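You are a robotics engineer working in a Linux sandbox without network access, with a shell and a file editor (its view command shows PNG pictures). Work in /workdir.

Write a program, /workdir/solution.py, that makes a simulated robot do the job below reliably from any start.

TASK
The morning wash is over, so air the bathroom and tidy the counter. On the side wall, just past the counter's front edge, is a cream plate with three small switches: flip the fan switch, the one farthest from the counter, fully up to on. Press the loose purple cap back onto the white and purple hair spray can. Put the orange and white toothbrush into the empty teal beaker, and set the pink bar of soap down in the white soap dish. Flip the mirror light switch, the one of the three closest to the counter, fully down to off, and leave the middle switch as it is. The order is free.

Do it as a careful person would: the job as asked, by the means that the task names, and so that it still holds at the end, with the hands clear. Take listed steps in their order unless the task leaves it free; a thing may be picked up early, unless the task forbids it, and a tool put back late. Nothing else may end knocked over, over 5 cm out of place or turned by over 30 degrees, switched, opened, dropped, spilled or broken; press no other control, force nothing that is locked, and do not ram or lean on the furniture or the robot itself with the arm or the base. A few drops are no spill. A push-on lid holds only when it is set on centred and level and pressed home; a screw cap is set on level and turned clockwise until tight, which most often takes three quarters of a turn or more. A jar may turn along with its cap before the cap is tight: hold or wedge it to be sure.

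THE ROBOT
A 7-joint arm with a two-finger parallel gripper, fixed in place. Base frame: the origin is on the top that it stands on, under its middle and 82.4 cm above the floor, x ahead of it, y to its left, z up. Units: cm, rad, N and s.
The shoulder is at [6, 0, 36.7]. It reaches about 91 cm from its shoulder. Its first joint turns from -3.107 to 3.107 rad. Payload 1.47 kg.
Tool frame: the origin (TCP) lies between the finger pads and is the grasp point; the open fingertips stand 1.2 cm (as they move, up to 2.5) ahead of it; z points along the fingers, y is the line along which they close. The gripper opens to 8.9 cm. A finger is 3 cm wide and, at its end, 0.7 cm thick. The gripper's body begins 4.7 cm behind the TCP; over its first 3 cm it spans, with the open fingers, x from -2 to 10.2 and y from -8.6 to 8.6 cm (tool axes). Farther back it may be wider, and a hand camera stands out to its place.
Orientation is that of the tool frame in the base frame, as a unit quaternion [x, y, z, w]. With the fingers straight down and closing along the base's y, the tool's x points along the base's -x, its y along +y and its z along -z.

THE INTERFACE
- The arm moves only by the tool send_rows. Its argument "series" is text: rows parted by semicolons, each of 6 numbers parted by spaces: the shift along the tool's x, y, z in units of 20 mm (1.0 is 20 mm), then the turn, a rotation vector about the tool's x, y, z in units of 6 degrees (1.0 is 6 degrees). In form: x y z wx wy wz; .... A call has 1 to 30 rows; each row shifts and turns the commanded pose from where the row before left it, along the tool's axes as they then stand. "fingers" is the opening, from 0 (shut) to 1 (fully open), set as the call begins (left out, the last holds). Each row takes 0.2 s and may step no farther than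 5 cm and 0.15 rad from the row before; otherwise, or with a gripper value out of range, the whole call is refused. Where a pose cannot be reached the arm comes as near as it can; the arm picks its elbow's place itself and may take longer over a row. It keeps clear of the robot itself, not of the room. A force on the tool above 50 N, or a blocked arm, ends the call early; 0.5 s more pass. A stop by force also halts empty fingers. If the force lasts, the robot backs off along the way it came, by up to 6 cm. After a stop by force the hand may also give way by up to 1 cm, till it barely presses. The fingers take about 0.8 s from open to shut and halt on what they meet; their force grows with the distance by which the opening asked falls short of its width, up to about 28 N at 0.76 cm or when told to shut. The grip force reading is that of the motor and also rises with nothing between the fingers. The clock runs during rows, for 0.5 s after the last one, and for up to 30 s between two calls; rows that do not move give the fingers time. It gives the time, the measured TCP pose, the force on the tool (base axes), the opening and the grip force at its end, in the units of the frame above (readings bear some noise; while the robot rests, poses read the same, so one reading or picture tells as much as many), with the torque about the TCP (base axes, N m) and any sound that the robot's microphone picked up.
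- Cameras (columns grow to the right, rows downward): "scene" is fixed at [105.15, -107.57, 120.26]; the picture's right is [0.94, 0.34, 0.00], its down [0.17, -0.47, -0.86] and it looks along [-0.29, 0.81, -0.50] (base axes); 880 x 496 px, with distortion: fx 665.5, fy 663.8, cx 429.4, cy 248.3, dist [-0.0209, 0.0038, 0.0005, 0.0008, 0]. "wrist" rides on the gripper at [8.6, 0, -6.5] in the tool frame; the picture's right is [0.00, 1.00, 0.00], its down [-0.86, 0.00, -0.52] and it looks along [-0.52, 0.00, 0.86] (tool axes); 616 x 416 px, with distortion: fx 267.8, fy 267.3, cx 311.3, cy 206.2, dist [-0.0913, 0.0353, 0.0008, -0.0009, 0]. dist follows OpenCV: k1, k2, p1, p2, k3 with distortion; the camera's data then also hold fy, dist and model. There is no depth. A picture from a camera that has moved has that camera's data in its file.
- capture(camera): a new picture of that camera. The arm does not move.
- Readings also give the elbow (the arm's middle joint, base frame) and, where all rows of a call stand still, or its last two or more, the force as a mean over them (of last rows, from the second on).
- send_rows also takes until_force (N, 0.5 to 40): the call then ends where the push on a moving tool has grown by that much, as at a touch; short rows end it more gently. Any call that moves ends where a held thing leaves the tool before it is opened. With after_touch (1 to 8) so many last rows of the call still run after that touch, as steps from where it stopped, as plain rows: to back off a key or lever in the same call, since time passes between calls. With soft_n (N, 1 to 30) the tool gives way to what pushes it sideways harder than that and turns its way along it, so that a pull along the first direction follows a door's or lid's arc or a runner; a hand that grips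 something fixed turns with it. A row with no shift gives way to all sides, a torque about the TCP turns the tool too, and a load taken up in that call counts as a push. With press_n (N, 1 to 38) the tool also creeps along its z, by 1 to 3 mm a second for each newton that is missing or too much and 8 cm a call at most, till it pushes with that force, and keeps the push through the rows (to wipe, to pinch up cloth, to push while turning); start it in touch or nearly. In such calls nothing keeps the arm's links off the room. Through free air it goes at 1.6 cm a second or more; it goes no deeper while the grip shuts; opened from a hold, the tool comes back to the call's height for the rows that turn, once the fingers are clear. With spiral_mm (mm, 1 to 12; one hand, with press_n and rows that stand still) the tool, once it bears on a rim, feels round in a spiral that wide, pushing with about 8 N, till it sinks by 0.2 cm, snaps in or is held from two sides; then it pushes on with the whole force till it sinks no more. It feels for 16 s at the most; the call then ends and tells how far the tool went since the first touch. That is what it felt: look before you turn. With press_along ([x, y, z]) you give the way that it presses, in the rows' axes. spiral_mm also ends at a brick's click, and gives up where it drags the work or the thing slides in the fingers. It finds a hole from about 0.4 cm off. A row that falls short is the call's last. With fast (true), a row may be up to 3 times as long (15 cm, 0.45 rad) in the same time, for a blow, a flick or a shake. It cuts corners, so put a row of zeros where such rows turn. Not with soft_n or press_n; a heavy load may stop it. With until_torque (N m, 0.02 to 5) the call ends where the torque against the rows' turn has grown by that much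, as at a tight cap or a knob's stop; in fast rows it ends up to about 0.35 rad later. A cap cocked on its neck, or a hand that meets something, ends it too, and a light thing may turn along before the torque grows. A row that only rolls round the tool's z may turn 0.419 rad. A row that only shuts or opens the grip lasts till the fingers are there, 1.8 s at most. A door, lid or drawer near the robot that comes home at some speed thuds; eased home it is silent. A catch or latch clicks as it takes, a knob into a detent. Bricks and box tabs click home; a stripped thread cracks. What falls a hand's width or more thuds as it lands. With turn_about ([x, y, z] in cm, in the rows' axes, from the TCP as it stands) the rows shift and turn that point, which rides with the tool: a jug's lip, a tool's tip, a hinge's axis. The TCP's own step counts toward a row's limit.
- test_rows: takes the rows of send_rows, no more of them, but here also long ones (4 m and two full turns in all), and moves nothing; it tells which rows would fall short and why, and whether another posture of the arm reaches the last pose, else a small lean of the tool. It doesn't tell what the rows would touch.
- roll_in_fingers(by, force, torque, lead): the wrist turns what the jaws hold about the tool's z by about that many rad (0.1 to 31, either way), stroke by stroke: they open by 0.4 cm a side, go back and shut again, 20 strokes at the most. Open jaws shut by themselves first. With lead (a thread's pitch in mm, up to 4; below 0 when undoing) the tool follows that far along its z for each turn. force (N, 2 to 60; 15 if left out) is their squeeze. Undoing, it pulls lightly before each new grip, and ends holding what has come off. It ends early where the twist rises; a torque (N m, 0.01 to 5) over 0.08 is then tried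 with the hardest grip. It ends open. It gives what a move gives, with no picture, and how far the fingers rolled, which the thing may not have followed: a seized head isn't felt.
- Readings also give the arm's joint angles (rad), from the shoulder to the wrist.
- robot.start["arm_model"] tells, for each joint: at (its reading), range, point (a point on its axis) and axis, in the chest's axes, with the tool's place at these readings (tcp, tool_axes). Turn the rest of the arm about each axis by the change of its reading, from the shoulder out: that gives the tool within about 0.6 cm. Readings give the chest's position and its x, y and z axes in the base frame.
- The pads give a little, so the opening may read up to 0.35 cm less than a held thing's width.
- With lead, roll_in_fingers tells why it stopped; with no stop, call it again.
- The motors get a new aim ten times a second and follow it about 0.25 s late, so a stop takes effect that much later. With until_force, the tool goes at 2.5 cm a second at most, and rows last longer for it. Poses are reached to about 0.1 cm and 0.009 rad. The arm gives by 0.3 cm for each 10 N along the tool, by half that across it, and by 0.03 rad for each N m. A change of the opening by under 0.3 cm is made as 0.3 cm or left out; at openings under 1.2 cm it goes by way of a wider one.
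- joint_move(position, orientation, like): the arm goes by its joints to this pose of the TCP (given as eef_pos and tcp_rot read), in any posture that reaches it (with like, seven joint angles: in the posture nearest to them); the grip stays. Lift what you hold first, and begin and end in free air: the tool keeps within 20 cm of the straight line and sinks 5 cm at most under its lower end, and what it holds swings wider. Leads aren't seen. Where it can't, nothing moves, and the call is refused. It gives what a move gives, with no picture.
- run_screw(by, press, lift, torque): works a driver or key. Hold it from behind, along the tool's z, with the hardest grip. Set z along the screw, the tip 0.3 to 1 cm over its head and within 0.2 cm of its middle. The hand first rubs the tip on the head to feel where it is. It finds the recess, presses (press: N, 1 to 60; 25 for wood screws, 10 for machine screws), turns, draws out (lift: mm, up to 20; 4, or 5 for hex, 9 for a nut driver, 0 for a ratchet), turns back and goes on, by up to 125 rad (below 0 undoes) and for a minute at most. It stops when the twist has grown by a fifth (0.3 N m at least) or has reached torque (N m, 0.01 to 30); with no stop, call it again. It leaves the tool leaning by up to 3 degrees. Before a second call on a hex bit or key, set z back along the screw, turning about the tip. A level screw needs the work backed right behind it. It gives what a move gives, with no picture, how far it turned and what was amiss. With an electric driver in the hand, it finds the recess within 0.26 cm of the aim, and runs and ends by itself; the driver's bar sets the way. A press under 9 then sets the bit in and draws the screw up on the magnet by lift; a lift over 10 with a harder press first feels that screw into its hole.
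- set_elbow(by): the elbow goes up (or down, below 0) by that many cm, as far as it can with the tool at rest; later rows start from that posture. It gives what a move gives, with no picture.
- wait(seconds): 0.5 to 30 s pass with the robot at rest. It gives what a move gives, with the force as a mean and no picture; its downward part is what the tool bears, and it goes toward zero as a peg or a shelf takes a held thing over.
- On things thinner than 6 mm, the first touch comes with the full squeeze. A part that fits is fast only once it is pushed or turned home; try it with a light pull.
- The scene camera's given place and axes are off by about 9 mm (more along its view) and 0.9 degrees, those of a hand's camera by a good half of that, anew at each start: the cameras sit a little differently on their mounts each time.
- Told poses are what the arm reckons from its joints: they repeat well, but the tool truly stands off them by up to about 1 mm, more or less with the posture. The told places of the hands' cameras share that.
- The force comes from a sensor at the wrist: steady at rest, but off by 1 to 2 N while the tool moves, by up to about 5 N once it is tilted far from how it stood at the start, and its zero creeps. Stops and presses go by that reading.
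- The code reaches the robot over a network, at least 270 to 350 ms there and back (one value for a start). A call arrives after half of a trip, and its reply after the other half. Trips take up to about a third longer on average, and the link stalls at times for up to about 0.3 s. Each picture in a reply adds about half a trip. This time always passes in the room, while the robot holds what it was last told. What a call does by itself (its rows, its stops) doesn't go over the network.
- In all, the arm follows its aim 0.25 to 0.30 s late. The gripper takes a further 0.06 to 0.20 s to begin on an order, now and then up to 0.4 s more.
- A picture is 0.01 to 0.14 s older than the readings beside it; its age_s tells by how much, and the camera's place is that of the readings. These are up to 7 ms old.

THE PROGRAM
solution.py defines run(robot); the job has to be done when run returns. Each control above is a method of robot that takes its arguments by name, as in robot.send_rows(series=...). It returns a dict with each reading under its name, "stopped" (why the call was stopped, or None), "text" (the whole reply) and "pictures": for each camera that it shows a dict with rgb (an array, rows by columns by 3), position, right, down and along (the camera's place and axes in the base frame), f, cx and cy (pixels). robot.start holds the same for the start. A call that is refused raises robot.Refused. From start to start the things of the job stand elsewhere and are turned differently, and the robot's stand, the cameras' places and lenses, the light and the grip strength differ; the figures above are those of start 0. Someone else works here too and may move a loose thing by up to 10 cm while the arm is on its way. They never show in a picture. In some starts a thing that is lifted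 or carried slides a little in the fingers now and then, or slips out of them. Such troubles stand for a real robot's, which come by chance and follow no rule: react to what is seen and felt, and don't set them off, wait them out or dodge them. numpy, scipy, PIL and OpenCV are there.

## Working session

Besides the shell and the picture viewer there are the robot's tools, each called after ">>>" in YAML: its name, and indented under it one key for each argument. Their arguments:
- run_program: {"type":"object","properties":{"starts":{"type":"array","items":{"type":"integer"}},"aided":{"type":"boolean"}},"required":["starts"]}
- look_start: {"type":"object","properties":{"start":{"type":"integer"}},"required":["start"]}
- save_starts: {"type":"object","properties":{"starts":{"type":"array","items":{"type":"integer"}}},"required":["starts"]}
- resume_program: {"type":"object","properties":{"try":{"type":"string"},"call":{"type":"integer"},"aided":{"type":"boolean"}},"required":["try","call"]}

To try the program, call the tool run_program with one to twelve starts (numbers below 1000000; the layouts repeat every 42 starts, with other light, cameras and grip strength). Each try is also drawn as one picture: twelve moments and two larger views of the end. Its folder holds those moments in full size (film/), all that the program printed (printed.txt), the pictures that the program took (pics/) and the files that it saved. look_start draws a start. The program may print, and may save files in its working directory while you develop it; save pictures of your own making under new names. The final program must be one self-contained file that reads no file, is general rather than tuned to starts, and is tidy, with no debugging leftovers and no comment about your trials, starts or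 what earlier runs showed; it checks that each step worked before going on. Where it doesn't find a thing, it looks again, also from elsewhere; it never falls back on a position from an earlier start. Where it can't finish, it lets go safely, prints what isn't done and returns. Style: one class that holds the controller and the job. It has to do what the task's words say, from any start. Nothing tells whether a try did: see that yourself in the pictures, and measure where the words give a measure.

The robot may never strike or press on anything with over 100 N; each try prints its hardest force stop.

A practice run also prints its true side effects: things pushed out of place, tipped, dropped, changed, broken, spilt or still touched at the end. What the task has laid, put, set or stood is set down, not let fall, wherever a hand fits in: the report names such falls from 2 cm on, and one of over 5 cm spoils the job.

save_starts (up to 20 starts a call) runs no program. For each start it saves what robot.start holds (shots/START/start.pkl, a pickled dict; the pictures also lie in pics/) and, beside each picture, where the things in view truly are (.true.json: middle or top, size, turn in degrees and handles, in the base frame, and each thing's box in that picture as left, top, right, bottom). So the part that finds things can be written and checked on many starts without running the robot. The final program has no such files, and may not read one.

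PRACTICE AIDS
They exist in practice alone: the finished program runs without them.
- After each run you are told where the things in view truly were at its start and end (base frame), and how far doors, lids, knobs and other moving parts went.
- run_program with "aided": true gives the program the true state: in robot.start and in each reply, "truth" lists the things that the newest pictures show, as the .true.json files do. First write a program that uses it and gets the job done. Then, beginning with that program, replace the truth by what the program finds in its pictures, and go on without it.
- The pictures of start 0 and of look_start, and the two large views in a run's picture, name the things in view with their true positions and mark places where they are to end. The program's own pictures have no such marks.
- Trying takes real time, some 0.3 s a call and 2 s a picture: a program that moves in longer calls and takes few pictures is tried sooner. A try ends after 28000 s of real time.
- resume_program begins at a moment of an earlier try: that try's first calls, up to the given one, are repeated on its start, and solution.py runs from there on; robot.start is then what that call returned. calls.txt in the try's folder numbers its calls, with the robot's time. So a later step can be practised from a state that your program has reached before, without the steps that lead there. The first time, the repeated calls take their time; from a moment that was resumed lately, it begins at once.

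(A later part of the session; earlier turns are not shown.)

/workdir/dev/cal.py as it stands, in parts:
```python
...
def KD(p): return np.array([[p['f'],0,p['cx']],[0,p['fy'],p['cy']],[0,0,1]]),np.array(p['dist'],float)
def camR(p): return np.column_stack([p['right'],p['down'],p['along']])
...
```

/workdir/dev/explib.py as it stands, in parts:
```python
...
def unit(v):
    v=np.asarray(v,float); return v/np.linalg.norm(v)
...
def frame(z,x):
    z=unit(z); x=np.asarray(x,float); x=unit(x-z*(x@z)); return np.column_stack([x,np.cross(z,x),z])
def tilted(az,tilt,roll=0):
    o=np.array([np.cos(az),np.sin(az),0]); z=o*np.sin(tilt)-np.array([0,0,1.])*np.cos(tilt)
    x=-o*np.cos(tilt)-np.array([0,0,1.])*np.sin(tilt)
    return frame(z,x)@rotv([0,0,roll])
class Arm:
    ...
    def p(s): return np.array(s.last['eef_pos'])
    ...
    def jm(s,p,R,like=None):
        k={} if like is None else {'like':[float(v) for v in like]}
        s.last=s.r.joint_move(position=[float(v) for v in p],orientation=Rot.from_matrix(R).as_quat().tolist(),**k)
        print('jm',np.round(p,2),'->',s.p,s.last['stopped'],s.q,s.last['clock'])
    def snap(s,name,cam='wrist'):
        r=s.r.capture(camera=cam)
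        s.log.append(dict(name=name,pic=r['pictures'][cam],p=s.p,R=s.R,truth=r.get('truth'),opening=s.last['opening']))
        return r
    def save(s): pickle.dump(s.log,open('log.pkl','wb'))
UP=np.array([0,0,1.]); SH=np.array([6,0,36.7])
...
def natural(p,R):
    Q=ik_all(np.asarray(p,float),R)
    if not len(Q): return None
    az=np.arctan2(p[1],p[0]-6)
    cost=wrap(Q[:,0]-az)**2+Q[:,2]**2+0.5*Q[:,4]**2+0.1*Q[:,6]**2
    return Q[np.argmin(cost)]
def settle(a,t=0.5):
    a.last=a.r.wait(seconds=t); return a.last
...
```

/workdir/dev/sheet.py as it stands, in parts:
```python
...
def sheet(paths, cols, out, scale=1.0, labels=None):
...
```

View /workdir/start0/pics/000_scene.png

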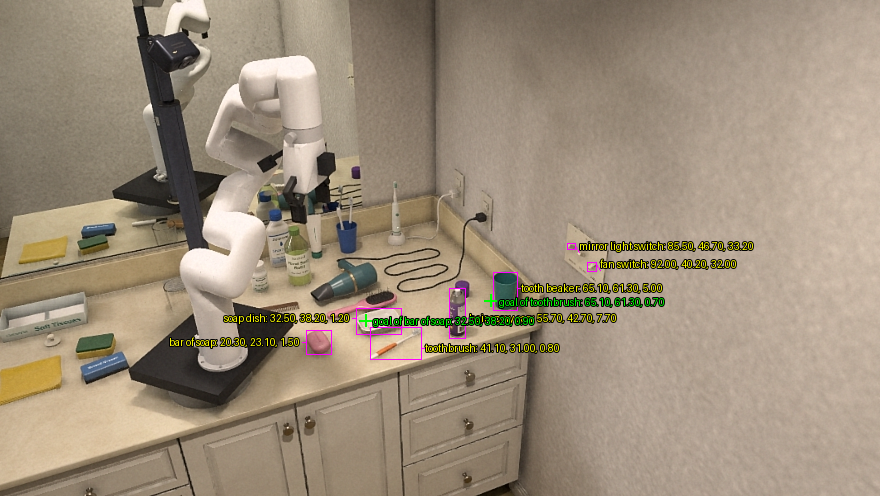

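```bash
cd /workdir && cat dev/sheet.py && python3 -c "
import sys; sys.path.insert(0,'dev')
from sheet import *
import pickle,cv2
L=pickle.load(open('runs/014_start0/log.pkl','rb'))
V=[e for e in L if e['name'][0]=='v']
sheet([cv2.cvtColor(e['pic']['rgb'],cv2.COLOR_RGB2BGR) for e in V],3,'view/a.png',1.0,None)
for t in L[-1]['truth']: print(t)
for e in V: print(e['name'],[t['name'] for t in e['truth']])
"; cat shots/0/pics/000_wrist.json
```

```text
import sys, cv2, numpy as np
def sheet(paths, cols, out, scale=1.0, labels=None):
    ims=[]
    for i,p in enumerate(paths):
        im=cv2.imread(p) if isinstance(p,str) else p.copy()
        im=cv2.resize(im,None,fx=scale,fy=scale,interpolation=cv2.INTER_AREA if scale<1 else cv2.INTER_CUBIC)
        if labels is not None: cv2.putText(im,str(labels[i]),(4,18),0,0.6,(0,255,255),2)
        ims.append(im)
    h=max(i.shape[0] for i in ims); w=max(i.shape[1] for i in ims)
    rows=(len(ims)+cols-1)//cols
    S=np.zeros((rows*h,cols*w,3),np.uint8)
    for i,im in enumerate(ims):
        S[i//cols*h:i//cols*h+im.shape[0], i%cols*w:i%cols*w+im.shape[1]]=im
    cv2.imwrite(out,S)
if __name__=='__main__':
    cam=sys.argv[1]; ss=list(map(int,sys.argv[3:]))
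    sheet([f'shots/{s}/pics/000_{cam}.png' for s in ss],3,sys.argv[2],0.72 if cam=='scene' else 0.9,ss)
{'name': 'fan switch', 'centre': [92.0, 40.2, 32.0], 'handles': [[91.6, 39.8, 31.8]], 'moves': 'turns', 'axis': [-0.71, 0.71, 0.0], 'pivot': [92.8, 41.0, 32.6], 'now': -26.0, 'shut_open': [-26.0, 26.0]}
{'name': 'hair spray can', 'centre': [55.7, 42.7, 7.7], 'size': [4.8, 4.8, 15.4], 'yaw': -50.0, 'tilt': 0, 'foot_top_z': [0.0, 15.4]}
{'name': 'toothbrush', 'centre': [41.1, 31.0, 0.8], 'size': [19.0, 1.5, 1.7], 'yaw': 63.0, 'tilt': 0, 'foot_top_z': [0.0, 1.7], 'handles': [[39.4, 27.6, 0.4]]}
{'name': 'tooth beaker', 'centre': [65.1, 61.3, 5.0], 'size': [7.4, 7.2, 10.0], 'yaw': -33.0, 'tilt': 1, 'foot_top_z': [0.0, 10.1]}
{'name': 'bar of soap', 'centre': [20.3, 23.1, 1.5], 'size': [8.7, 5.7, 3.0], 'yaw': 139.0, 'tilt': 0, 'foot_top_z': [0.0, 3.0]}
{'name': 'soap dish', 'centre': [32.5, 38.2, 1.2], 'size': [12.5, 9.0, 2.4], 'yaw': 45.0, 'tilt': 0, 'foot_top_z': [0.0, 2.4]}
{'name': 'mirror light switch', 'centre': [85.5, 46.7, 33.2], 'handles': [[85.1, 46.4, 33.4]], 'moves': 'turns', 'axis': [-0.71, 0.71, 0.0], 'pivot': [86.3, 47.5, 32.6], 'now': 26.0, 'shut_open': [-26.0, 26.0]}
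v0 ['fan switch', 'hair spray can', 'toothbrush', 'tooth beaker', 'bar of soap', 'soap dish', 'mirror light switch']
v1 ['fan switch', 'hair spray can', 'toothbrush', 'tooth beaker', 'bar of soap', 'soap dish', 'mirror light switch', 'hairbrush']
v2 ['fan switch', 'hair spray can', 'toothbrush', 'tooth beaker', 'bar of soap', 'soap dish', 'mirror light switch', 'hairbrush']
v3 ['fan switch', 'hair spray can', 'toothbrush', 'tooth beaker', 'bar of soap', 'soap dish', 'mirror light switch', 'hairbrush', 'hair dryer', 'dryer nozzle', 'refill cap', 'lid', 'hair dryer switch']
v4 ['fan switch', 'hair spray can', 'toothbrush', 'tooth beaker', 'bar of soap', 'soap dish', 'mirror light switch', 'hairbrush', 'dryer nozzle', 'hair dryer']
v5 ['fan switch', 'hair spray can', 'toothbrush', 'tooth beaker', 'bar of soap', 'soap dish', 'mirror light switch', 'ceiling light switch']
{"position": [30.45, -2.69, 66.75], "right": [0.0018, 1.0, -0.0008], "down": [0.8566, -0.0012, 0.5159], "along": [0.5159, -0.0016, -0.8566], "f": 267.8, "cx": 311.3, "cy": 206.2, "fy": 267.3, "dist": [-0.0913, 0.0353, 0.0008, -0.0009, 0], "model": "radial", "age_s": 0.048}
```

View /workdir/view/a.png

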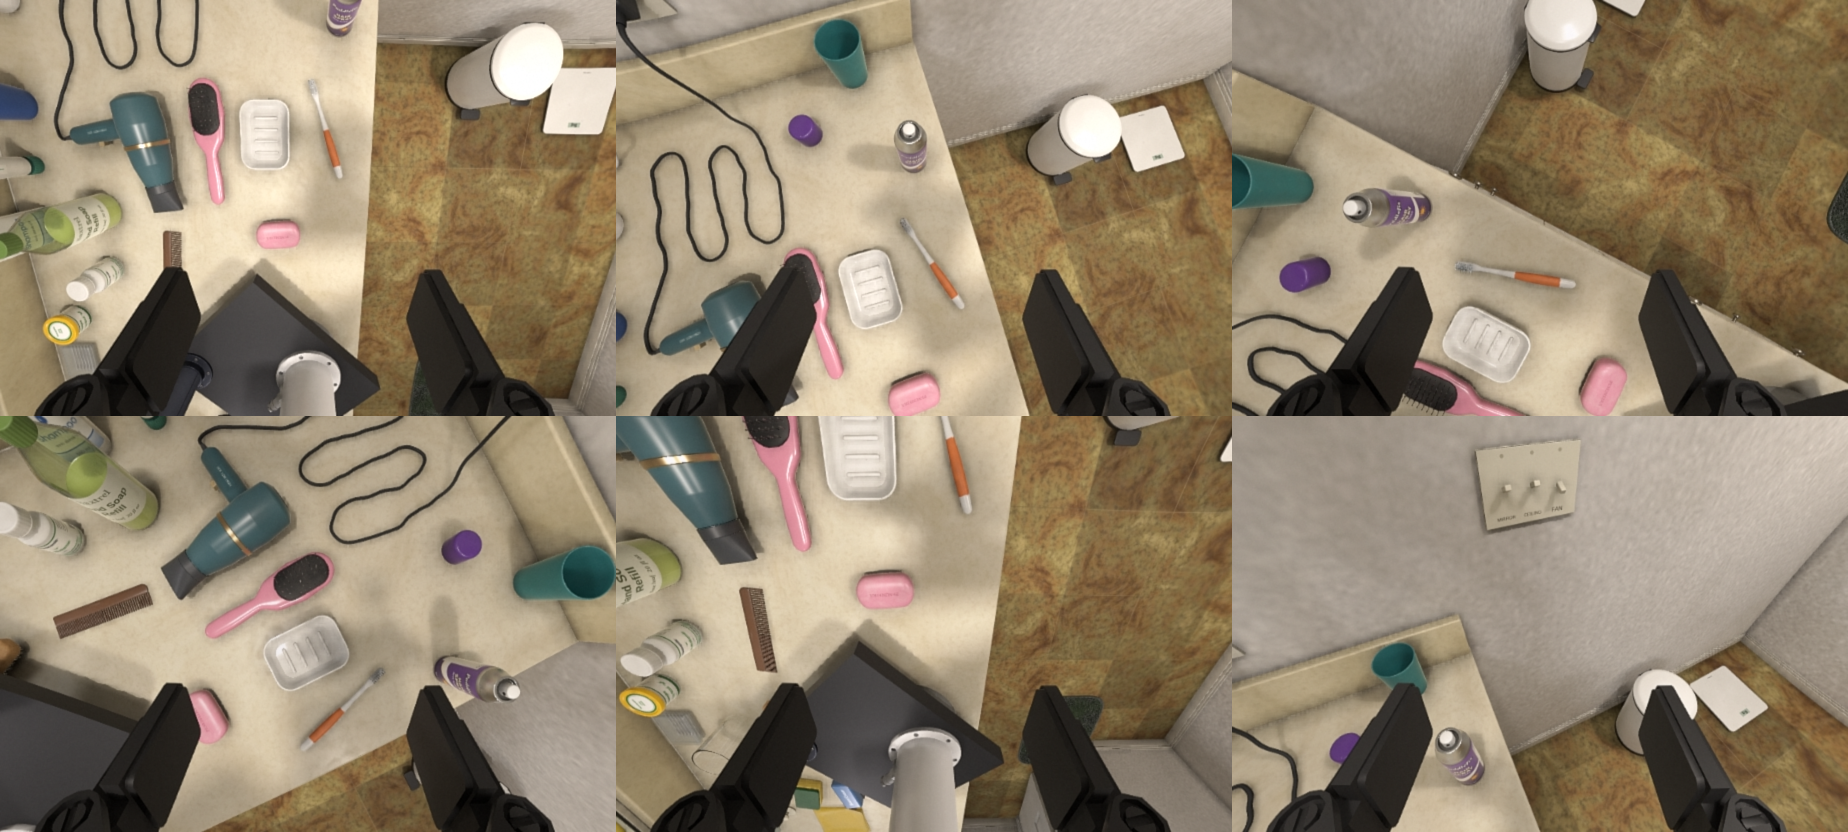

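```bash
cd /workdir && cat > dev/tab3.py <<'E'
import sys; sys.path.insert(0,'dev')
from explib import *
import json
def truth(s):
    T={}
    for c in ('scene','wrist'):
        j=json.load(open(f'shots/{s}/pics/000_{c}.true.json'))
        for t in (j if isinstance(j,list) else j['things']): T[t['name']]=t
    return T
if __name__=='__main__':
  for s in range(42):
    T=truth(s)
    f=T['fan switch']; Y=unit(f['axis']); X=np.cross(Y,UP); o=np.array(f['pivot'])+4.6*Y
    az=np.degrees(np.arctan2(X[1],X[0]))
    def rc(p): d=np.array(p)-o; return '%4.0f %3.0f'%(d@X,d@Y)
    line='%2d az%4.0f sh %s'%(s,az,rc(SH))
    for n,k in (('hair spray can','can'),('tooth beaker','bk'),('toothbrush','tb'),('bar of soap','soap'),('soap dish','dish'),('lid','cap')):
        if n in T:
            c=T[n]['centre']; line+=' | %s %s r%2.0f'%(k,rc(c),np.hypot(c[0]-6,c[1]))
            if k in('tb','soap','dish'):
                y=T[n]['yaw']
                if k=='tb':
                    h=np.array(T[n]['handles'][0])-c; y=np.degrees(np.arctan2(h[1],h[0]))
                line+=' %4.0f'%(((y-np.degrees(np.arctan2(c[1],c[0]-6)))+180)%360-180)
    print(line)
E
python3 dev/tab3.py; python3 -c "
import sys; sys.path.insert(0,'dev')
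from sheet import *
import pickle,cv2
L=pickle.load(open('runs/005_start1/log.pkl','rb'))
print([e['name'] for e in L])
sheet([cv2.cvtColor(e['pic']['rgb'],cv2.COLOR_RGB2BGR) for e in L if 'pic' in e][:9],3,'view/a.png',1.0,None)
"
```

```text
 0 az  45 sh  -90  28 | can  -25  23 r66 | bk   -5  29 r85 | tb  -44  25 r47 -158 | soap  -64  34 r27   81 | dish  -45  36 r46  -10
 1 az   0 sh  -89  32 | can   -8  26 r81 | bk  -24  36 r65 | tb  -30  28 r59   96 | soap  -49  30 r40   80 | dish  -65  29 r24   29
 2 az   0 sh  -89  32 | can   -8  28 r80 | bk  -38  22 r51 | tb  -22  21 r67 -144 | soap  -65  32 r23 -131 | dish  -50  28 r39   92
 3 az  45 sh  -85  28 | can   -9  29 r77 | bk  -27  40 r60 | tb  -26  25 r60  -84 | soap  -61  33 r25 -112 | dish  -45  36 r42  -11
 4 az   0 sh  -84  32 | can   -7  36 r76 | bk  -19  24 r65 | tb  -39  25 r45   -5 | soap  -67  39 r18   62 | dish  -55  27 r29   96
 5 az  45 sh  -80  33 | can  -17  26 r64 | bk  -24  40 r56 | tb  -33  23 r48  -26 | soap  -64  23 r19  -52 | dish  -45  36 r36   -5
 6 az  45 sh  -75  28 | can   -7  45 r71 | bk  -24  29 r51 | tb  -42  29 r34   -6 | soap  -29  18 r47    6 | dish  -45  36 r32  -15
 7 az  45 sh  -90  28 | can  -14  26 r77 | bk  -26  34 r64 | tb  -30  24 r61 -175 | soap  -50  19 r41 -150 | dish  -66  33 r25  102
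 8 az   0 sh  -79  32 | can   -7  32 r72 | bk  -30  33 r48 | tb  -33  21 r47 -162 | soap  -64  38 r15   -9 | dish  -57  22 r24  -98
 9 az   0 sh  -84  32 | can   -7  19 r78 | bk  -28  32 r56 | tb  -21  24 r63   13 | soap  -66  34 r18  -91 | dish  -40  36 r44  176
10 az  45 sh  -75  33 | can   -6  42 r70 | bk  -25  41 r51 | tb  -11  21 r65    1 | soap  -68  21 r14  116 | dish  -37  23 r39  -91
11 az  45 sh  -90  28 | can  -11  32 r79 | bk  -21  28 r69 | tb  -35  22 r56 -127 | soap  -70  34 r22  -99 | dish  -56  29 r34 -105
12 az   0 sh  -89  32 | can  -33  32 r55 | bk  -23  37 r65 | tb  -19  22 r71  162 | soap  -67  44 r25   48 | dish  -61  24 r28   21
13 az  45 sh  -85  28 | can  -12  25 r73 | bk  -24  40 r63 | tb  -35  24 r51  147 | soap  -59  28 r26  150 | dish  -45  36 r42  -11
14 az  45 sh  -90  28 | can  -38  27 r53 | bk  -25  36 r66 | tb  -15  24 r76   -7 | soap  -68  38 r24  -47 | dish  -45  36 r46  -10
15 az -45 sh  -80  36 | can  -15  28 r66 | bk   -7  41 r74 | tb  -31  19 r53 -176 | soap  -64  23 r22   21 | dish  -24  40 r56 -104
16 az  45 sh  -80  33 | can  -15  23 r66 | bk  -24  38 r57 | tb  -38  22 r44 -142 | soap  -57  28 r24  -32 | dish  -45  36 r36   -5
17 az   0 sh  -89  32 | can  -18  31 r71 | bk  -25  41 r64 | tb  -25  25 r64  115 | soap  -72  23 r19  -68 | dish  -68  43 r24 -174
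18 az   0 sh  -89  32 | can  -30  29 r59 | bk  -41  35 r47 | tb  -30  24 r60 -172 | soap  -66  21 r25  -91 | dish  -68  43 r24  124
19 az   0 sh  -89  32 | can  -15  32 r73 | bk   -6  41 r83 | tb  -16  20 r73   36 | soap  -64  40 r25    7 | dish  -38  32 r51 -136
20 az  45 sh  -80  28 | can  -21  27 r59 | bk  -23  40 r59 | tb  -14  20 r66   -4 | soap  -58  33 r23  106 | dish  -44  22 r36   -0
21 az   0 sh  -89  32 | can  -13  21 r76 | bk  -29  29 r60 | tb  -34  21 r56 -176 | soap  -64  32 r24   64 | dish  -45  36 r44   -5
22 az  45 sh  -90  28 | can  -12  28 r78 | bk  -29  34 r62 | tb  -34  19 r57  174 | soap  -42  33 r49 -104 | dish  -67  40 r26 -109
23 az  45 sh  -80  28 | can  -25  19 r56 | bk  -25  36 r56 | tb  -16  27 r64   -2 | soap  -49  21 r32   65 | dish  -45  33 r36  -15
24 az  45 sh  -80  28 | can  -24  28 r57 | bk  -24  39 r57 | tb  -15  19 r66 -153 | soap  -42  21 r39   65 | dish  -45  36 r37  -13
25 az   0 sh  -89  32 | can  -16  26 r72 | bk  -25  25 r64 | tb  -41  21 r49 -163 | soap  -67  37 r23  -34 | dish  -45  36 r44   -5
26 az  45 sh  -70  38 | can  -13  23 r59 | bk  -30  36 r40 | tb  -30  22 r43  -33 | soap  -71  22 r16  161 | dish  -54  31 r17 -128
27 az   0 sh  -79  32 | can   -6  28 r73 | bk  -25  38 r54 | tb  -21  23 r58   -8 | soap  -59  27 r20   -3 | dish  -45  25 r34   42
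28 az  45 sh  -80  33 | can  -13  18 r69 | bk  -32  34 r48 | tb  -22  27 r58  -99 | soap  -57  24 r25  170 | dish  -45  36 r36   -5
29 az   0 sh  -69  42 | can  -15  24 r57 | bk  -31  31 r39 | tb  -23  27 r48  -82 | soap  -73  22 r20 -146 | dish  -48  22 r29 -137
30 az   0 sh  -79  32 | can   -4  31 r74 | bk  -25  42 r55 | tb  -23  27 r55  -44 | soap  -53  24 r27 -108 | dish  -45  36 r34   -7
31 az   0 sh  -89  32 | can  -28  39 r61 | bk   -6  28 r83 | tb  -40  27 r49   25 | soap  -73  21 r19   -4 | dish  -66  43 r25   61
32 az  45 sh  -80  28 | can   -6  27 r75 | bk  -22  38 r59 | tb  -25  21 r56   -3 | soap  -65  23 r16   94 | dish  -49  29 r31 -100
33 az  45 sh  -90  28 | can  -10  21 r81 | bk  -35  34 r56 | tb  -39  19 r52 -158 | soap  -45  34 r46   36 | dish  -66  30 r25  142
34 az  45 sh  -90  28 | can   -9  24 r82 | bk  -25  37 r66 | tb  -40  26 r50  171 | soap  -66  28 r24 -149 | dish  -45  36 r46  -10
35 az  45 sh  -80  33 | can  -32  31 r48 | bk  -23  35 r57 | tb  -54  22 r28 -111 | soap  -69  21 r17  -51 | dish  -45  36 r36   -5
36 az   0 sh  -89  32 | can   -8  22 r81 | bk  -25  36 r64 | tb  -26  22 r63 -153 | soap  -69  28 r20 -141 | dish  -52  29 r37   55
37 az  45 sh  -90  28 | can   -8  28 r82 | bk  -24  41 r67 | tb  -17  18 r74   10 | soap  -67  25 r24   34 | dish  -45  36 r46  -10
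38 az   0 sh  -89  32 | can  -25  31 r64 | bk  -34  36 r55 | tb  -33  21 r57  -14 | soap  -67  26 r22  139 | dish  -51  24 r38  -57
39 az -45 sh  -80  41 | can  -12  19 r72 | bk   -6  32 r75 | tb  -26  30 r55  156 | soap  -65  31 r18  -24 | dish  -52  32 r30  -99
40 az  45 sh  -90  28 | can   -7  25 r83 | bk  -24  42 r68 | tb  -21  21 r69   -4 | soap  -68  39 r25  -77 | dish  -43  26 r47  127
41 az  45 sh  -85  28 | can  -11  33 r75 | bk  -28  34 r58 | tb  -21  24 r65 -157 | soap  -63  30 r23   25 | dish  -48  24 r38  -33
['over', 'dish', 'soap', 'tb', 'beaker', 'can', 'can2', 'sw', 'sw2', 'sc']
```

View /workdir/view/a.png

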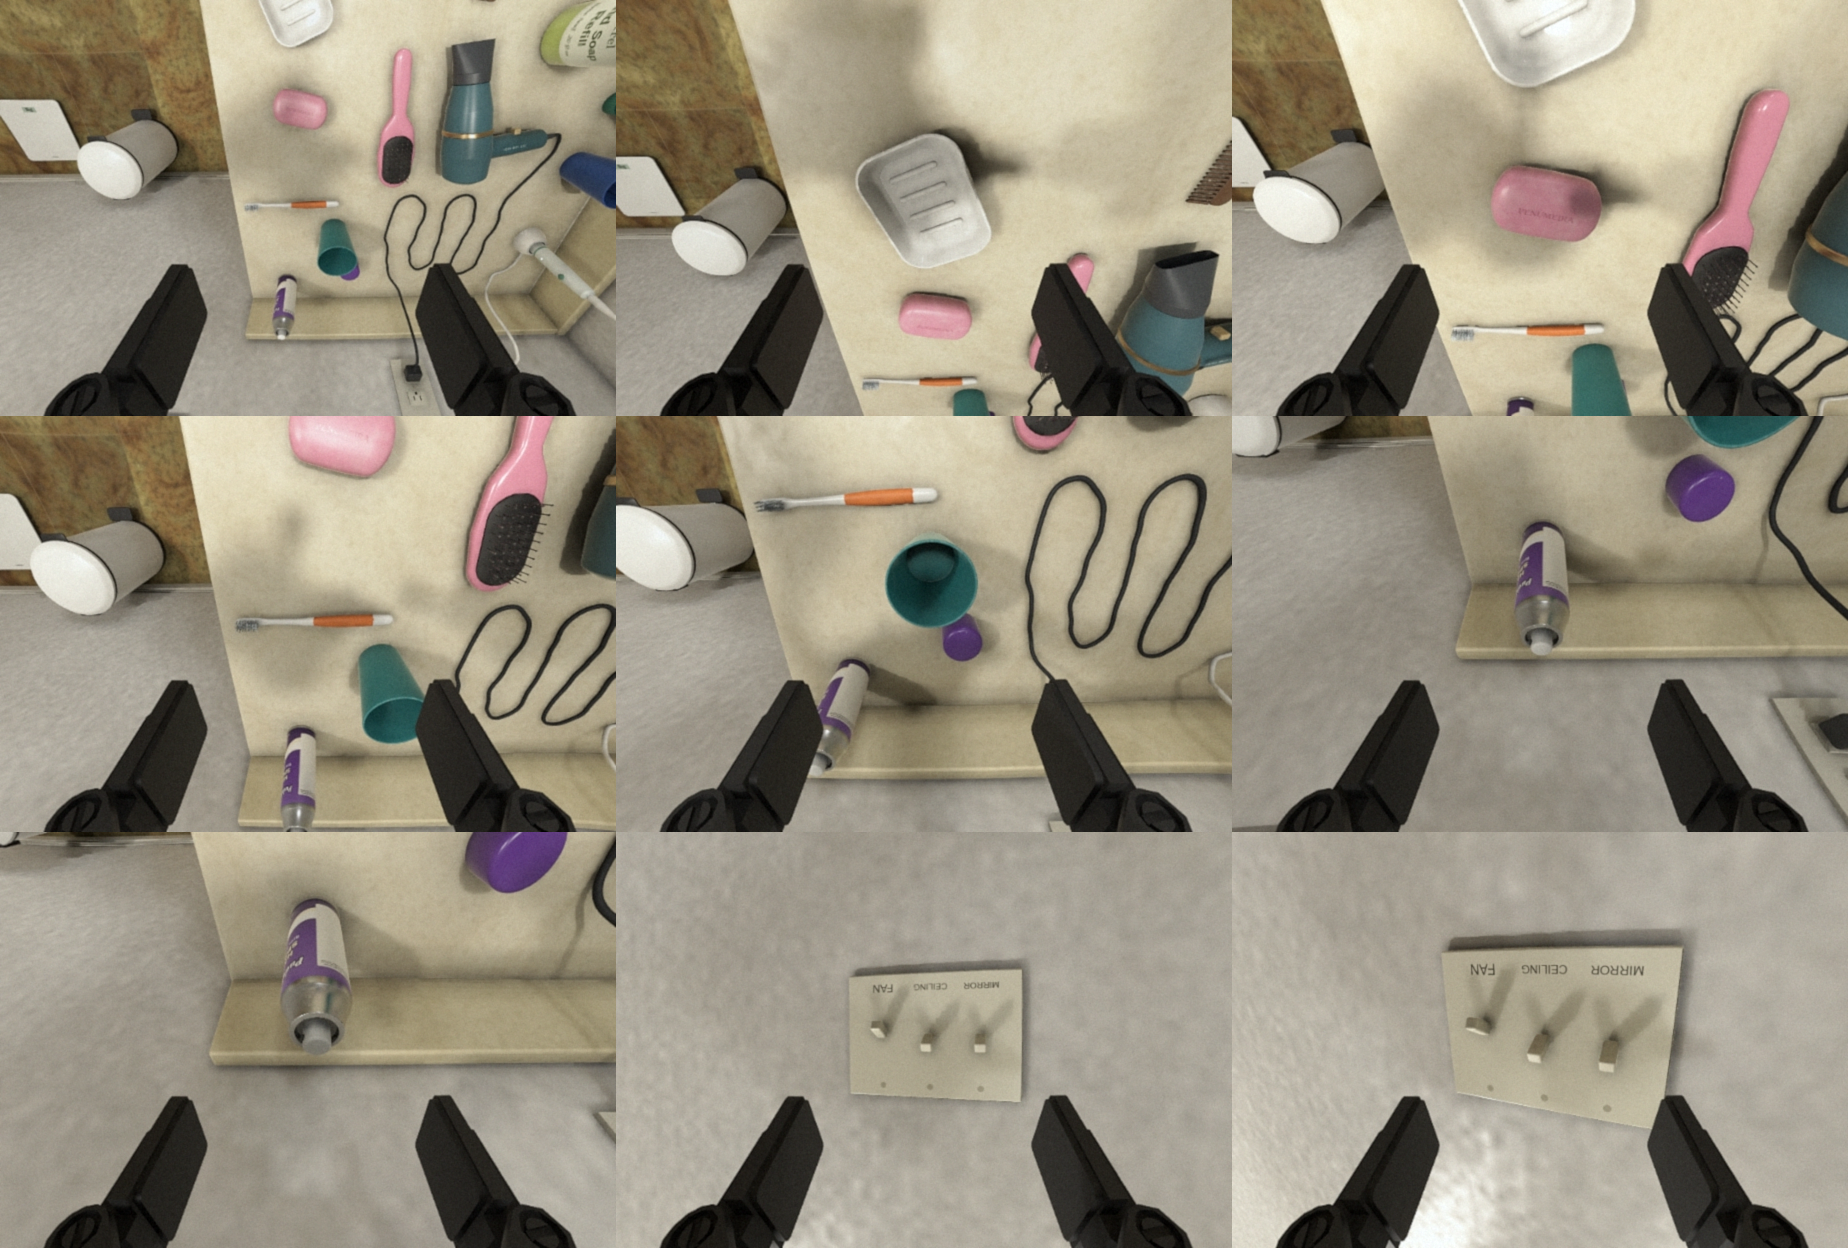

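```bash
cd /workdir && cat > dev/e8.py <<'E'
import builtins
def quiet(f,*x,**k):
    global print
    print=lambda *a,**k:None
    try: return f(*x,**k)
    finally: print=builtins.print
def wt(a,name):
    r=a.snap(name); return {t['name']:t for t in r['truth']}
def run(robot):
    a=Arm(robot); np.set_printoptions(precision=2,suppress=True)
    T={t['name']:t for t in robot.start['truth']}
    f=T['fan switch']; Y=unit(f['axis']); X=np.cross(Y,UP); o=(np.array(f['pivot'])+4.6*Y)*[1,1,0]; az=np.arctan2(X[1],X[0])
    can=np.array(T['hair spray can']['centre'])*[1,1,0]
    cap=o-14.6*X+40*Y
    R=tilted(az,0,np.pi); p=cap+UP*25
    quiet(a.jm,p,R,natural(p,R)); settle(a)
    T=wt(a,'above'); print(list(T)); print(T.get('lid'))
    if 'lid' in T: cap=np.array(T['lid']['centre'])*[1,1,0]
    quiet(exact,a,cap+UP*10,R); wt(a,'pre')
    quiet(exact,a,cap+UP*3.6,R)
    a.last=robot.send_rows(series='0 0 0 0 0 0',fingers=0.3); print(a.last['opening'],a.last['gripper_force'],a.last['ft_force'])
    quiet(exact,a,cap+UP*22,R); T=wt(a,'held'); print(T.get('lid'),a.p,a.last['opening'])
    quiet(exact,a,can+UP*20.5,R); T=wt(a,'over'); print(T.get('lid'),a.p,can)
    F0=np.array(a.last['ft_force'])
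    for i in range(30):
        a.last=robot.send_rows(series='0 0 0.1 0 0 0',until_force=30); settle(a)
        F=np.array(a.last['ft_force'])-F0
        print('%.2f'%a.p[2],np.round(F,1),a.last.get('sound') or '',end=';')
        if F[2]>32: break
    T=wt(a,'on'); print(T.get('lid'))
    a.last=robot.send_rows(series='0 0 0 0 0 0',fingers=1)
    quiet(exact,a,can+UP*25,R); T=wt(a,'after'); print(T.get('lid'),T.get('hair spray can'))
    a.save()
E
cat dev/explib.py dev/e8.py > solution.py
```

```text
(no output)
```

>>> run_program:
  starts: [29]
  aided: true

```text
start 29: the program ran to its end; ended at 108 s after 86 calls; force stops 0; side effects: none; picture: runs/015_start29/film.png
truly, at the start (base frame, cm): fan switch middle [73.4, -46.6, 32.0], turned to -26.0 degrees (shut -26.0, open 26.0); hair spray can middle [60.0, -18.3, 7.7], turned 29.0 degrees; toothbrush middle [51.6, -15.3, 0.8], turned 79.0 degrees; tooth beaker middle [43.1, -10.7, 5.0], turned 81.0 degrees; bar of soap middle [1.8, -19.9, 1.5], turned 112.0 degrees; soap dish middle [26.3, -20.2, 1.2], turned 178.0 degrees; mirror light switch middle [73.4, -37.4, 33.2], turned to 26.0 degrees (shut -26.0, open 26.0)
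truly, at the end (base frame, cm): fan switch middle [73.4, -46.6, 32.0], turned to -26.0 degrees (shut -26.0, open 26.0); hair spray can middle [60.1, -18.3, 7.7], turned 29.0 degrees; toothbrush middle [51.6, -15.3, 0.8], turned 79.0 degrees; tooth beaker middle [43.1, -10.7, 5.0], turned 81.0 degrees; bar of soap middle [1.8, -19.9, 1.5], turned 112.0 degrees; soap dish middle [26.3, -20.2, 1.2], turned 178.0 degrees; mirror light switch middle [73.4, -37.4, 33.2], turned to 26.0 degrees (shut -26.0, open 26.0); lid middle [60.1, -18.3, 14.4], turned 0.0 degrees; ceiling light switch middle [73.4, -42.0, 33.2], turned to 26.0 degrees (shut -26.0, open 26.0); hair dryer plug middle [72.0, 10.0, 19.6], turned -90.0 degrees; hairbrush middle [28.5, 4.6, 2.0], turned 4.0 degrees; hair dryer cord middle [53.0, 18.5, 1.8]; top right drawer middle [51.0, -2.1, -15.2], slid to 0.0 (shut 0.0, open 42.0)
truly, parts that move: fan switch turns from -26 (shut) to 26 (open) degrees: -26 at the start, -26 to -26 on the way, -26 at the end; mirror light switch turns from -26 (shut) to 26 (open) degrees: 26 at the start, 26 to 26 on the way, 26 at the end; top right drawer slides from 0 (shut) to 420 (open) mm: 0 at the start, 0 to 0 on the way, 0 at the end; middle right drawer slides from 0 (shut) to 420 (open) mm: 0 at the start, 0 to 0 on the way, 0 at the end; ceiling light switch turns from -26 (shut) to 26 (open) degrees: 26 at the start, 26 to 26 on the way, 26 at the end
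['fan switch', 'hair spray can', 'toothbrush', 'tooth beaker', 'bar of soap', 'soap dish', 'mirror light switch', 'hair dryer plug', 'lid', 'hair dryer cord', 'toothbrush charger plug', 'hairbrush', 'toothbrush charger cord', 'top right drawer', 'toothbrush head', 'hair dryer']
{'name': 'lid', 'centre': [60.0, -2.0, 2.1], 'size': [4.8, 4.8, 4.3], 'yaw': 0.0, 'tilt': 0, 'foot_top_z': [0.0, 4.3]}
4.6 27.8 [0.3, -0.2, 1.0]
{'name': 'lid', 'centre': [60.0, -2.0, 20.4], 'size': [4.8, 4.8, 4.3], 'yaw': -1.0, 'tilt': 0, 'foot_top_z': [18.2, 22.6]} [59.97 -1.99 21.95] 4.6
{'name': 'lid', 'centre': [60.0, -18.3, 19.0], 'size': [4.8, 4.8, 4.3], 'yaw': -1.0, 'tilt': 0, 'foot_top_z': [16.8, 21.1]} [ 59.95 -18.31  20.53] [ 60.  -18.3   0. ]
20.33 [-0.2  0.   0.1] ;20.11 [ 0.  -0.1  0.2] ;19.87 [-0.1 -0.1  0.1] ;19.68 [ 0.1 -0.1  0.1] ;19.47 [-0.2 -0.1  0.3] ;19.28 [0.  0.1 0.3] ;19.17 [-0.2  0.2  0.2] ;18.93 [0.1 0.1 0.3] ;18.72 [-0.1  0.   0.1] ;18.48 [ 0.  -0.1  0. ] ;18.31 [-0.4 -0.1  0.2] ;18.09 [-0.2  0.   0.1] ;17.89 [-0.1 -0.2  0.1] ;17.66 [-0.2 -0.3  0.4] ;17.57 [-0.1 -0.2  0.4] ;17.37 [ 0.  -0.1  0.2] ;17.14 [-0.2  0.   0.2] ;16.93 [ 0.  -0.1  0.3] ;16.72 [-0.2 -0.1  0.2] ;16.50 [-0.2  0.   0.4] ;16.31 [-0.2  0.1  0.2] ;16.10 [-0.1 -0.1  0.3] ;16.05 [ 0.  -0.5  3.1] ;16.04 [-1.4  0.1  5.4] ;16.04 [-2.   0.   8.3] ;16.02 [-2.2  0.5 10.8] ;15.94 [-3.1  0.6 12.5] ;15.95 [-3.3  0.9 14.9] ;15.94 [-3.6  1.1 17.5] ;15.96 [-3.8  1.2 20. ] ;{'name': 'lid', 'centre': [60.5, -18.4, 14.5], 'size': [4.8, 4.8, 4.3], 'yaw': 0.0, 'tilt': 1, 'foot_top_z': [12.2, 16.7]}
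{'name': 'lid', 'centre': [60.1, -18.3, 14.4], 'size': [4.8, 4.8, 4.3], 'yaw': 0.0, 'tilt': 0, 'foot_top_z': [12.3, 16.6]} {'name': 'hair spray can', 'centre': [60.1, -18.3, 7.7], 'size': [4.8, 4.8, 15.4], 'yaw': 29.0, 'tilt': 0, 'foot_top_z': [0.0, 15.4]}
```

```bash
cd /workdir && python3 -c "
import sys; sys.path.insert(0,'dev')
from sheet import *
import pickle,cv2
L=pickle.load(open('runs/015_start29/log.pkl','rb'))
sheet([cv2.cvtColor(e['pic']['rgb'],cv2.COLOR_RGB2BGR) for e in L if 'pic' in e][:9],3,'view/a.png',1.0,None)
"; tail -30 runs/015_start29/calls.txt | cut -c1-200; ls runs/015_start29 runs/015_start29/film
```

```text
57 72.8 s send_rows
58 74.1 s wait
59 75.2 s send_rows
60 76.6 s wait
61 77.7 s send_rows
62 79.0 s wait
63 80.1 s send_rows
64 81.5 s wait
65 82.6 s send_rows
66 83.9 s wait
67 85.0 s send_rows
68 86.3 s wait
69 87.4 s send_rows
70 88.8 s wait
71 89.9 s send_rows
72 91.2 s wait
73 92.3 s send_rows
74 93.6 s wait
75 94.7 s send_rows
76 96.1 s wait
77 97.2 s send_rows
78 98.6 s wait
79 99.0 s capture
80 101.2 s send_rows
81 102.9 s send_rows
82 104.2 s wait
83 105.3 s send_rows
84 106.7 s wait
85 107.8 s send_rows
86 108.1 s capture
runs/015_start29:
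calls.txt
film
film.png
log.pkl
pics
printed.txt
solution.py

runs/015_start29/film:
00_0s.png
01_11s.png
02_16s.png
03_26s.png
04_37s.png
05_50s.png
06_56s.png
07_68s.png
08_80s.png
09_92s.png
10_99s.png
11_108s.png
```

View /workdir/view/a.png

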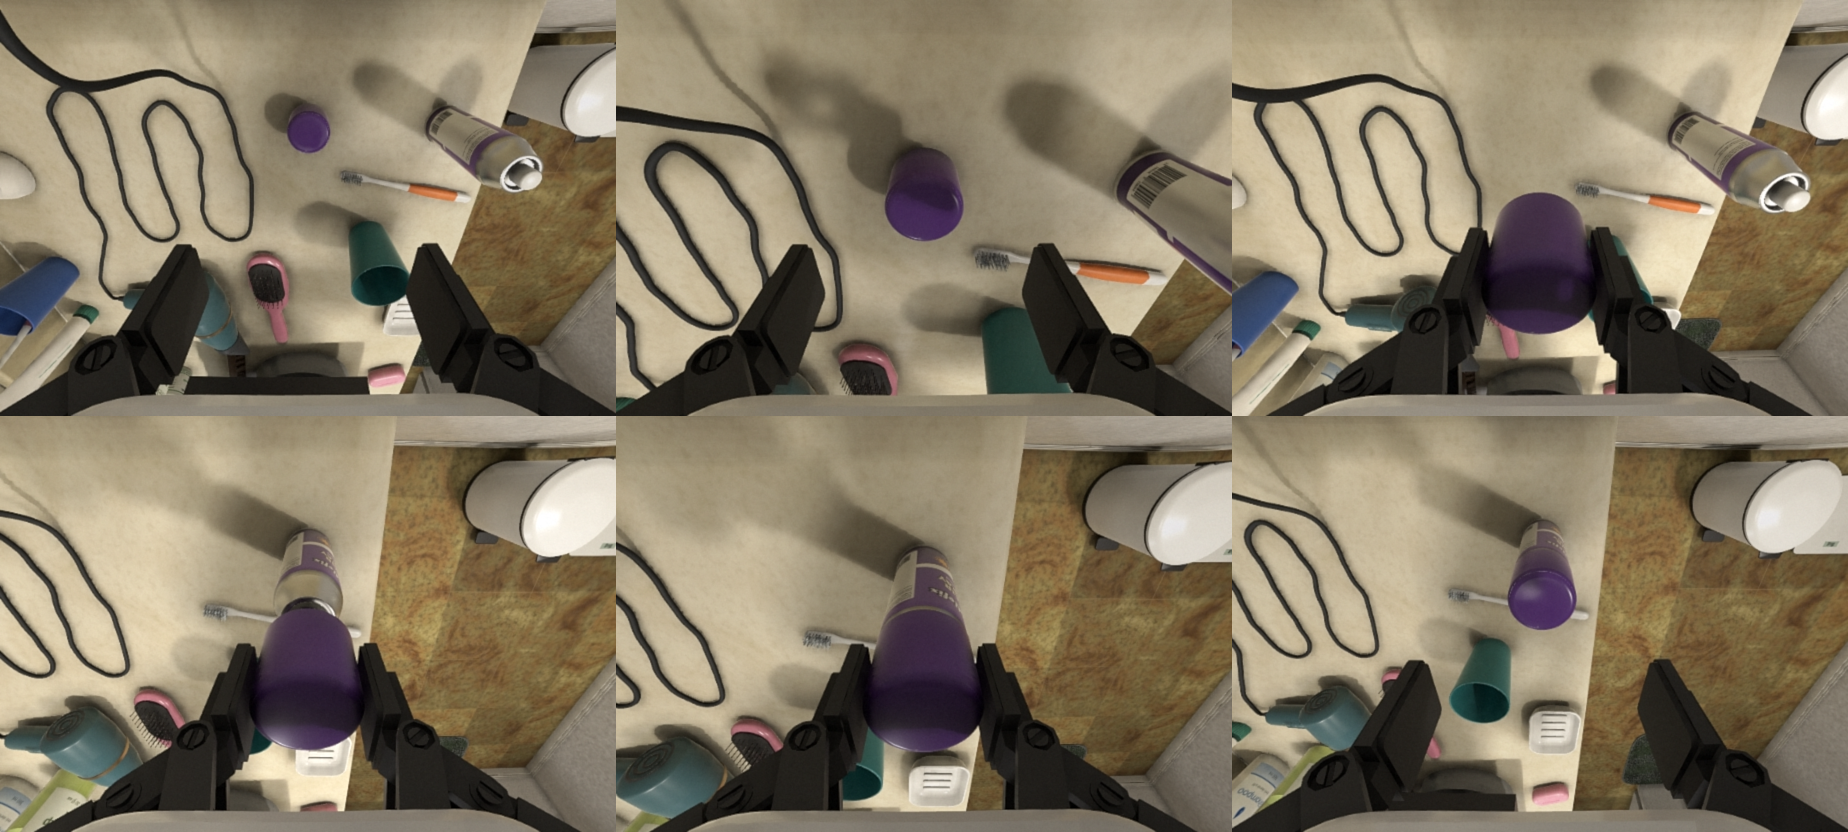

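```bash
cd /workdir && cat > dev/e9.py <<'E'
import builtins
def quiet(f,*x,**k):
    global print
    print=lambda *a,**k:None
    try: return f(*x,**k)
    finally: print=builtins.print
def wt(a,name):
    r=a.snap(name); return {t['name']:t for t in r['truth']}
def sh(T): return [(n[:3],T[n]['centre'],T[n]['tilt']) for n in ('lid','hair spray can') if n in T]
def run(robot):
    a=Arm(robot); np.set_printoptions(precision=2,suppress=True)
    T={t['name']:t for t in robot.start['truth']}
    f=T['fan switch']; Y=unit(f['axis']); X=np.cross(Y,UP); o=(np.array(f['pivot'])+4.6*Y)*[1,1,0]; az=np.arctan2(X[1],X[0])
    can=np.array(T['hair spray can']['centre'])*[1,1,0]
    cap=o-14.6*X+40*Y
    R=tilted(az,0,np.pi); p=cap+UP*25
    quiet(a.jm,p,R,natural(p,R)); settle(a)
    T=wt(a,'above')
    if 'lid' in T: cap=np.array(T['lid']['centre'])*[1,1,0]
    quiet(exact,a,cap+UP*10,R)
    quiet(exact,a,cap+UP*3.6,R)
    a.last=robot.send_rows(series='0 0 0 0 0 0',fingers=0.3)
    quiet(exact,a,cap+UP*22,R); quiet(exact,a,can+UP*20.5,R); print(a.last['ft_force'])
    for F in (3,6,9,12,16,20,25,30):
        quiet(exact,a,can+UP*16.6,R)
        a.last=robot.send_rows(series=';'.join(['0 0 0.1 0 0 0']*30),until_force=F); t=a.last['text']; settle(a)
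        print(F,a.p,a.last['ft_force'],sh(wt(a,'on')),t if F==3 or 'ound' in t or 'click' in t else '')
        quiet(exact,a,can+UP*17.3,R); settle(a); T=wt(a,'pull'); print('   pull',a.last['ft_force'],sh(T))
        if T['hair spray can']['centre'][2]>8.2: break
    quiet(exact,a,can+UP*16.0,R)
    a.last=robot.send_rows(series='0 0 0 0 0 0',fingers=1)
    quiet(exact,a,can+UP*25,R); T=wt(a,'after'); print(sh(T))
    a.save()
E
cat dev/explib.py dev/e9.py > solution.py
```

```text
(no output)
```

>>> run_program:
  starts: [29]
  aided: true

```text
start 29: the program ran to its end; ended at 92 s after 70 calls; force stops 0; side effects: none; picture: runs/016_start29/film.png
truly, at the start (base frame, cm): fan switch middle [73.4, -46.6, 32.0], turned to -26.0 degrees (shut -26.0, open 26.0); hair spray can middle [60.0, -18.3, 7.7], turned 29.0 degrees; toothbrush middle [51.6, -15.3, 0.8], turned 79.0 degrees; tooth beaker middle [43.1, -10.7, 5.0], turned 81.0 degrees; bar of soap middle [1.8, -19.9, 1.5], turned 112.0 degrees; soap dish middle [26.3, -20.2, 1.2], turned 178.0 degrees; mirror light switch middle [73.4, -37.4, 33.2], turned to 26.0 degrees (shut -26.0, open 26.0)
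truly, at the end (base frame, cm): fan switch middle [73.4, -46.6, 32.0], turned to -26.0 degrees (shut -26.0, open 26.0); hair spray can middle [59.8, -18.3, 7.7], turned 29.0 degrees; toothbrush middle [51.6, -15.3, 0.8], turned 79.0 degrees; tooth beaker middle [43.1, -10.7, 5.0], turned 81.0 degrees; bar of soap middle [1.8, -19.9, 1.5], turned 112.0 degrees; soap dish middle [26.3, -20.2, 1.2], turned 178.0 degrees; mirror light switch middle [73.4, -37.4, 33.2], turned to 26.0 degrees (shut -26.0, open 26.0); lid middle [59.8, -18.3, 14.4], turned 0.0 degrees; ceiling light switch middle [73.4, -42.0, 33.2], turned to 26.0 degrees (shut -26.0, open 26.0); hair dryer plug middle [72.0, 10.0, 19.6], turned -90.0 degrees; hairbrush middle [28.5, 4.6, 2.0], turned 4.0 degrees; hair dryer cord middle [53.0, 18.5, 1.8]; top right drawer middle [51.0, -2.1, -15.2], slid to 0.0 (shut 0.0, open 42.0)
truly, parts that move: fan switch turns from -26 (shut) to 26 (open) degrees: -26 at the start, -26 to -26 on the way, -26 at the end; mirror light switch turns from -26 (shut) to 26 (open) degrees: 26 at the start, 26 to 26 on the way, 26 at the end; top right drawer slides from 0 (shut) to 420 (open) mm: 0 at the start, 0 to 0 on the way, 0 at the end; middle right drawer slides from 0 (shut) to 420 (open) mm: 0 at the start, 0 to 0 on the way, 0 at the end; ceiling light switch turns from -26 (shut) to 26 (open) degrees: 26 at the start, 26 to 26 on the way, 26 at the end
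[0.1, 0.0, -0.3]
3 [ 59.93 -18.24  15.98] [0.5, -0.3, 0.5] [('lid', [59.9, -18.2, 14.6], 1), ('hai', [60.0, -18.3, 7.7], 0)] clock: 35.2
eef_pos: [59.99, -18.32, 15.97]
tcp_rot: [1.0, -0.002, -0.001, -0.003]
ft_force: [0.0, 0.1, 0.5]
wrist_torque: [-0.01, -0.01, 0.0]
opening: 4.8
gripper_force: 27.8
joint angles: [-0.276, 0.543, -0.059, 1.803, 0.047, 0.801, -0.356]
elbow: [24.8, -5.59, 59.09]
joints allow a turn about the tool's z of: [4.014, -3.316]
chest position: [-0.02, -0.02, 36.7]
chest axes: [[1.0, 0.0, 0.0], [0.0, 1.0, 0.0], [0.0, 0.0, 1.0]]
stopped in row 6: the force on the tool changed by as much as was asked; the commanded pose now lies on the row's line, as far along as the tool got
   pull [0.1, -0.1, -0.1] [('lid', [60.0, -18.3, 15.9], 1), ('hai', [60.0, -18.3, 7.7], 0)]
6 [ 60.04 -18.35  15.95] [-0.1, 0.2, 0.2] [('lid', [60.0, -18.3, 14.5], 0), ('hai', [60.0, -18.3, 7.7], 0)] 
   pull [0.2, 0.0, -0.2] [('lid', [60.0, -18.3, 15.9], 1), ('hai', [60.0, -18.3, 7.7], 0)]
9 [ 60.05 -18.35  15.95] [-0.2, 0.0, 0.6] [('lid', [60.1, -18.3, 14.5], 0), ('hai', [60.0, -18.3, 7.7], 0)] 
   pull [0.0, -0.1, -0.2] [('lid', [60.0, -18.3, 15.9], 1), ('hai', [60.0, -18.3, 7.7], 0)]
12 [ 59.99 -18.3   15.86] [0.5, 0.0, -1.0] [('lid', [60.0, -18.3, 14.4], 1), ('hai', [59.9, -18.3, 7.7], 1)] 
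   pull [0.1, -0.2, -1.2] [('lid', [60.0, -18.3, 15.9], 1), ('hai', [59.9, -18.3, 9.2], 1)]
[('lid', [59.8, -18.3, 14.4], 0), ('hai', [59.8, -18.3, 7.7], 0)]
```

```bash
cd /workdir
cat > dev/e10.py <<'E'
def run(robot):
    global print
    print=lambda *a,**k:None
    a=Arm(robot)
    C=np.array(robot.start['pictures']['scene']['position'])
    p=np.array([48,-38,62.]); d=unit(C-p); dn=unit(-UP+d*(UP@d)); 
    for name,x in (('side',np.cross(d,dn)),('front',d),('side2',-np.cross(d,dn))):
        R=frame(dn,x); a.jm(p,R,natural(p,R))
        for g in (1,.6,.3):
            a.last=robot.send_rows(series='0 0 0 0 0 0',fingers=g); settle(a); a.snap(f'{name}{g}','scene'); a.log[-1]['q']=a.q
            if name!='front': break
    a.save()
E
cat dev/explib.py dev/e10.py > solution.py
```

```text
(no output)
```

>>> run_program:
  starts: [0]

```text
start 0: the program ran to its end; ended at 27 s after 18 calls; force stops 0; side effects: none; picture: runs/017_start0/film.png
truly, at the start (base frame, cm): fan switch middle [92.0, 40.2, 32.0], turned to -26.0 degrees (shut -26.0, open 26.0); hair spray can middle [55.7, 42.7, 7.7], turned -50.0 degrees; toothbrush middle [41.1, 31.0, 0.8], turned 63.0 degrees; tooth beaker middle [65.1, 61.3, 5.0], turned -33.0 degrees; bar of soap middle [20.3, 23.1, 1.5], turned 139.0 degrees; soap dish middle [32.5, 38.2, 1.2], turned 45.0 degrees; mirror light switch middle [85.5, 46.7, 33.2], turned to 26.0 degrees (shut -26.0, open 26.0)
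truly, at the end (base frame, cm): fan switch middle [92.0, 40.2, 32.0], turned to -26.0 degrees (shut -26.0, open 26.0); hair spray can middle [55.7, 42.7, 7.7], turned -50.0 degrees; toothbrush middle [41.1, 31.0, 0.8], turned 63.0 degrees; tooth beaker middle [65.1, 61.3, 5.0], turned -33.0 degrees; bar of soap middle [20.3, 23.1, 1.5], turned 139.0 degrees; soap dish middle [32.5, 38.2, 1.2], turned 45.0 degrees; mirror light switch middle [85.5, 46.7, 33.2], turned to 26.0 degrees (shut -26.0, open 26.0)
truly, parts that move: fan switch turns from -26 (shut) to 26 (open) degrees: -26 at the start, -26 to -26 on the way, -26 at the end; mirror light switch turns from -26 (shut) to 26 (open) degrees: 26 at the start, 26 to 26 on the way, 26 at the end
```

```bash
cd /workdir && cat > dev/v1.py <<'E'
import sys; sys.path.insert(0,'dev')
from cal import *
from sheet import *
L=pickle.load(open('runs/017_start0/log.pkl','rb'))
def project(p,P):
    K,D=KD(p); return cv2.projectPoints((np.asarray(P,float).reshape(-1,3)-p['position'])@camR(p),np.zeros(3),np.zeros(3),K,D)[0][:,0]
out=[]
for e in L:
    ax=0 if e['name'].startswith('side') else 1
    u,z=np.meshgrid(np.arange(-18,18,.1),np.arange(-40,8,.1))
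    P=np.zeros(u.shape+(3,)); P[...,ax]=u; P[...,2]=z
    uv=project(e['pic'],P.reshape(-1,3)@e['R'].T+e['p']).reshape(u.shape+(2,)).astype(np.float32)
    im=cv2.remap(cv2.cvtColor(e['pic']['rgb'],cv2.COLOR_RGB2BGR),uv[...,0],uv[...,1],cv2.INTER_CUBIC)
    im=(255*(im/255.)**.6).astype(np.uint8)
    for k in range(-15,16,5): im[::2,int((k+18)*10)]=(0,0,255)
    for k in range(-35,6,5): im[int((k+40)*10),::2]=(0,0,255); cv2.putText(im,str(k),(0,int((k+40)*10)),0,.4,(0,255,255))
    out.append(im)
sheet(out,5,'view/a.png',1.1,[e['name'] for e in L])
E
python3 dev/v1.py
```

```text
(no output)
```

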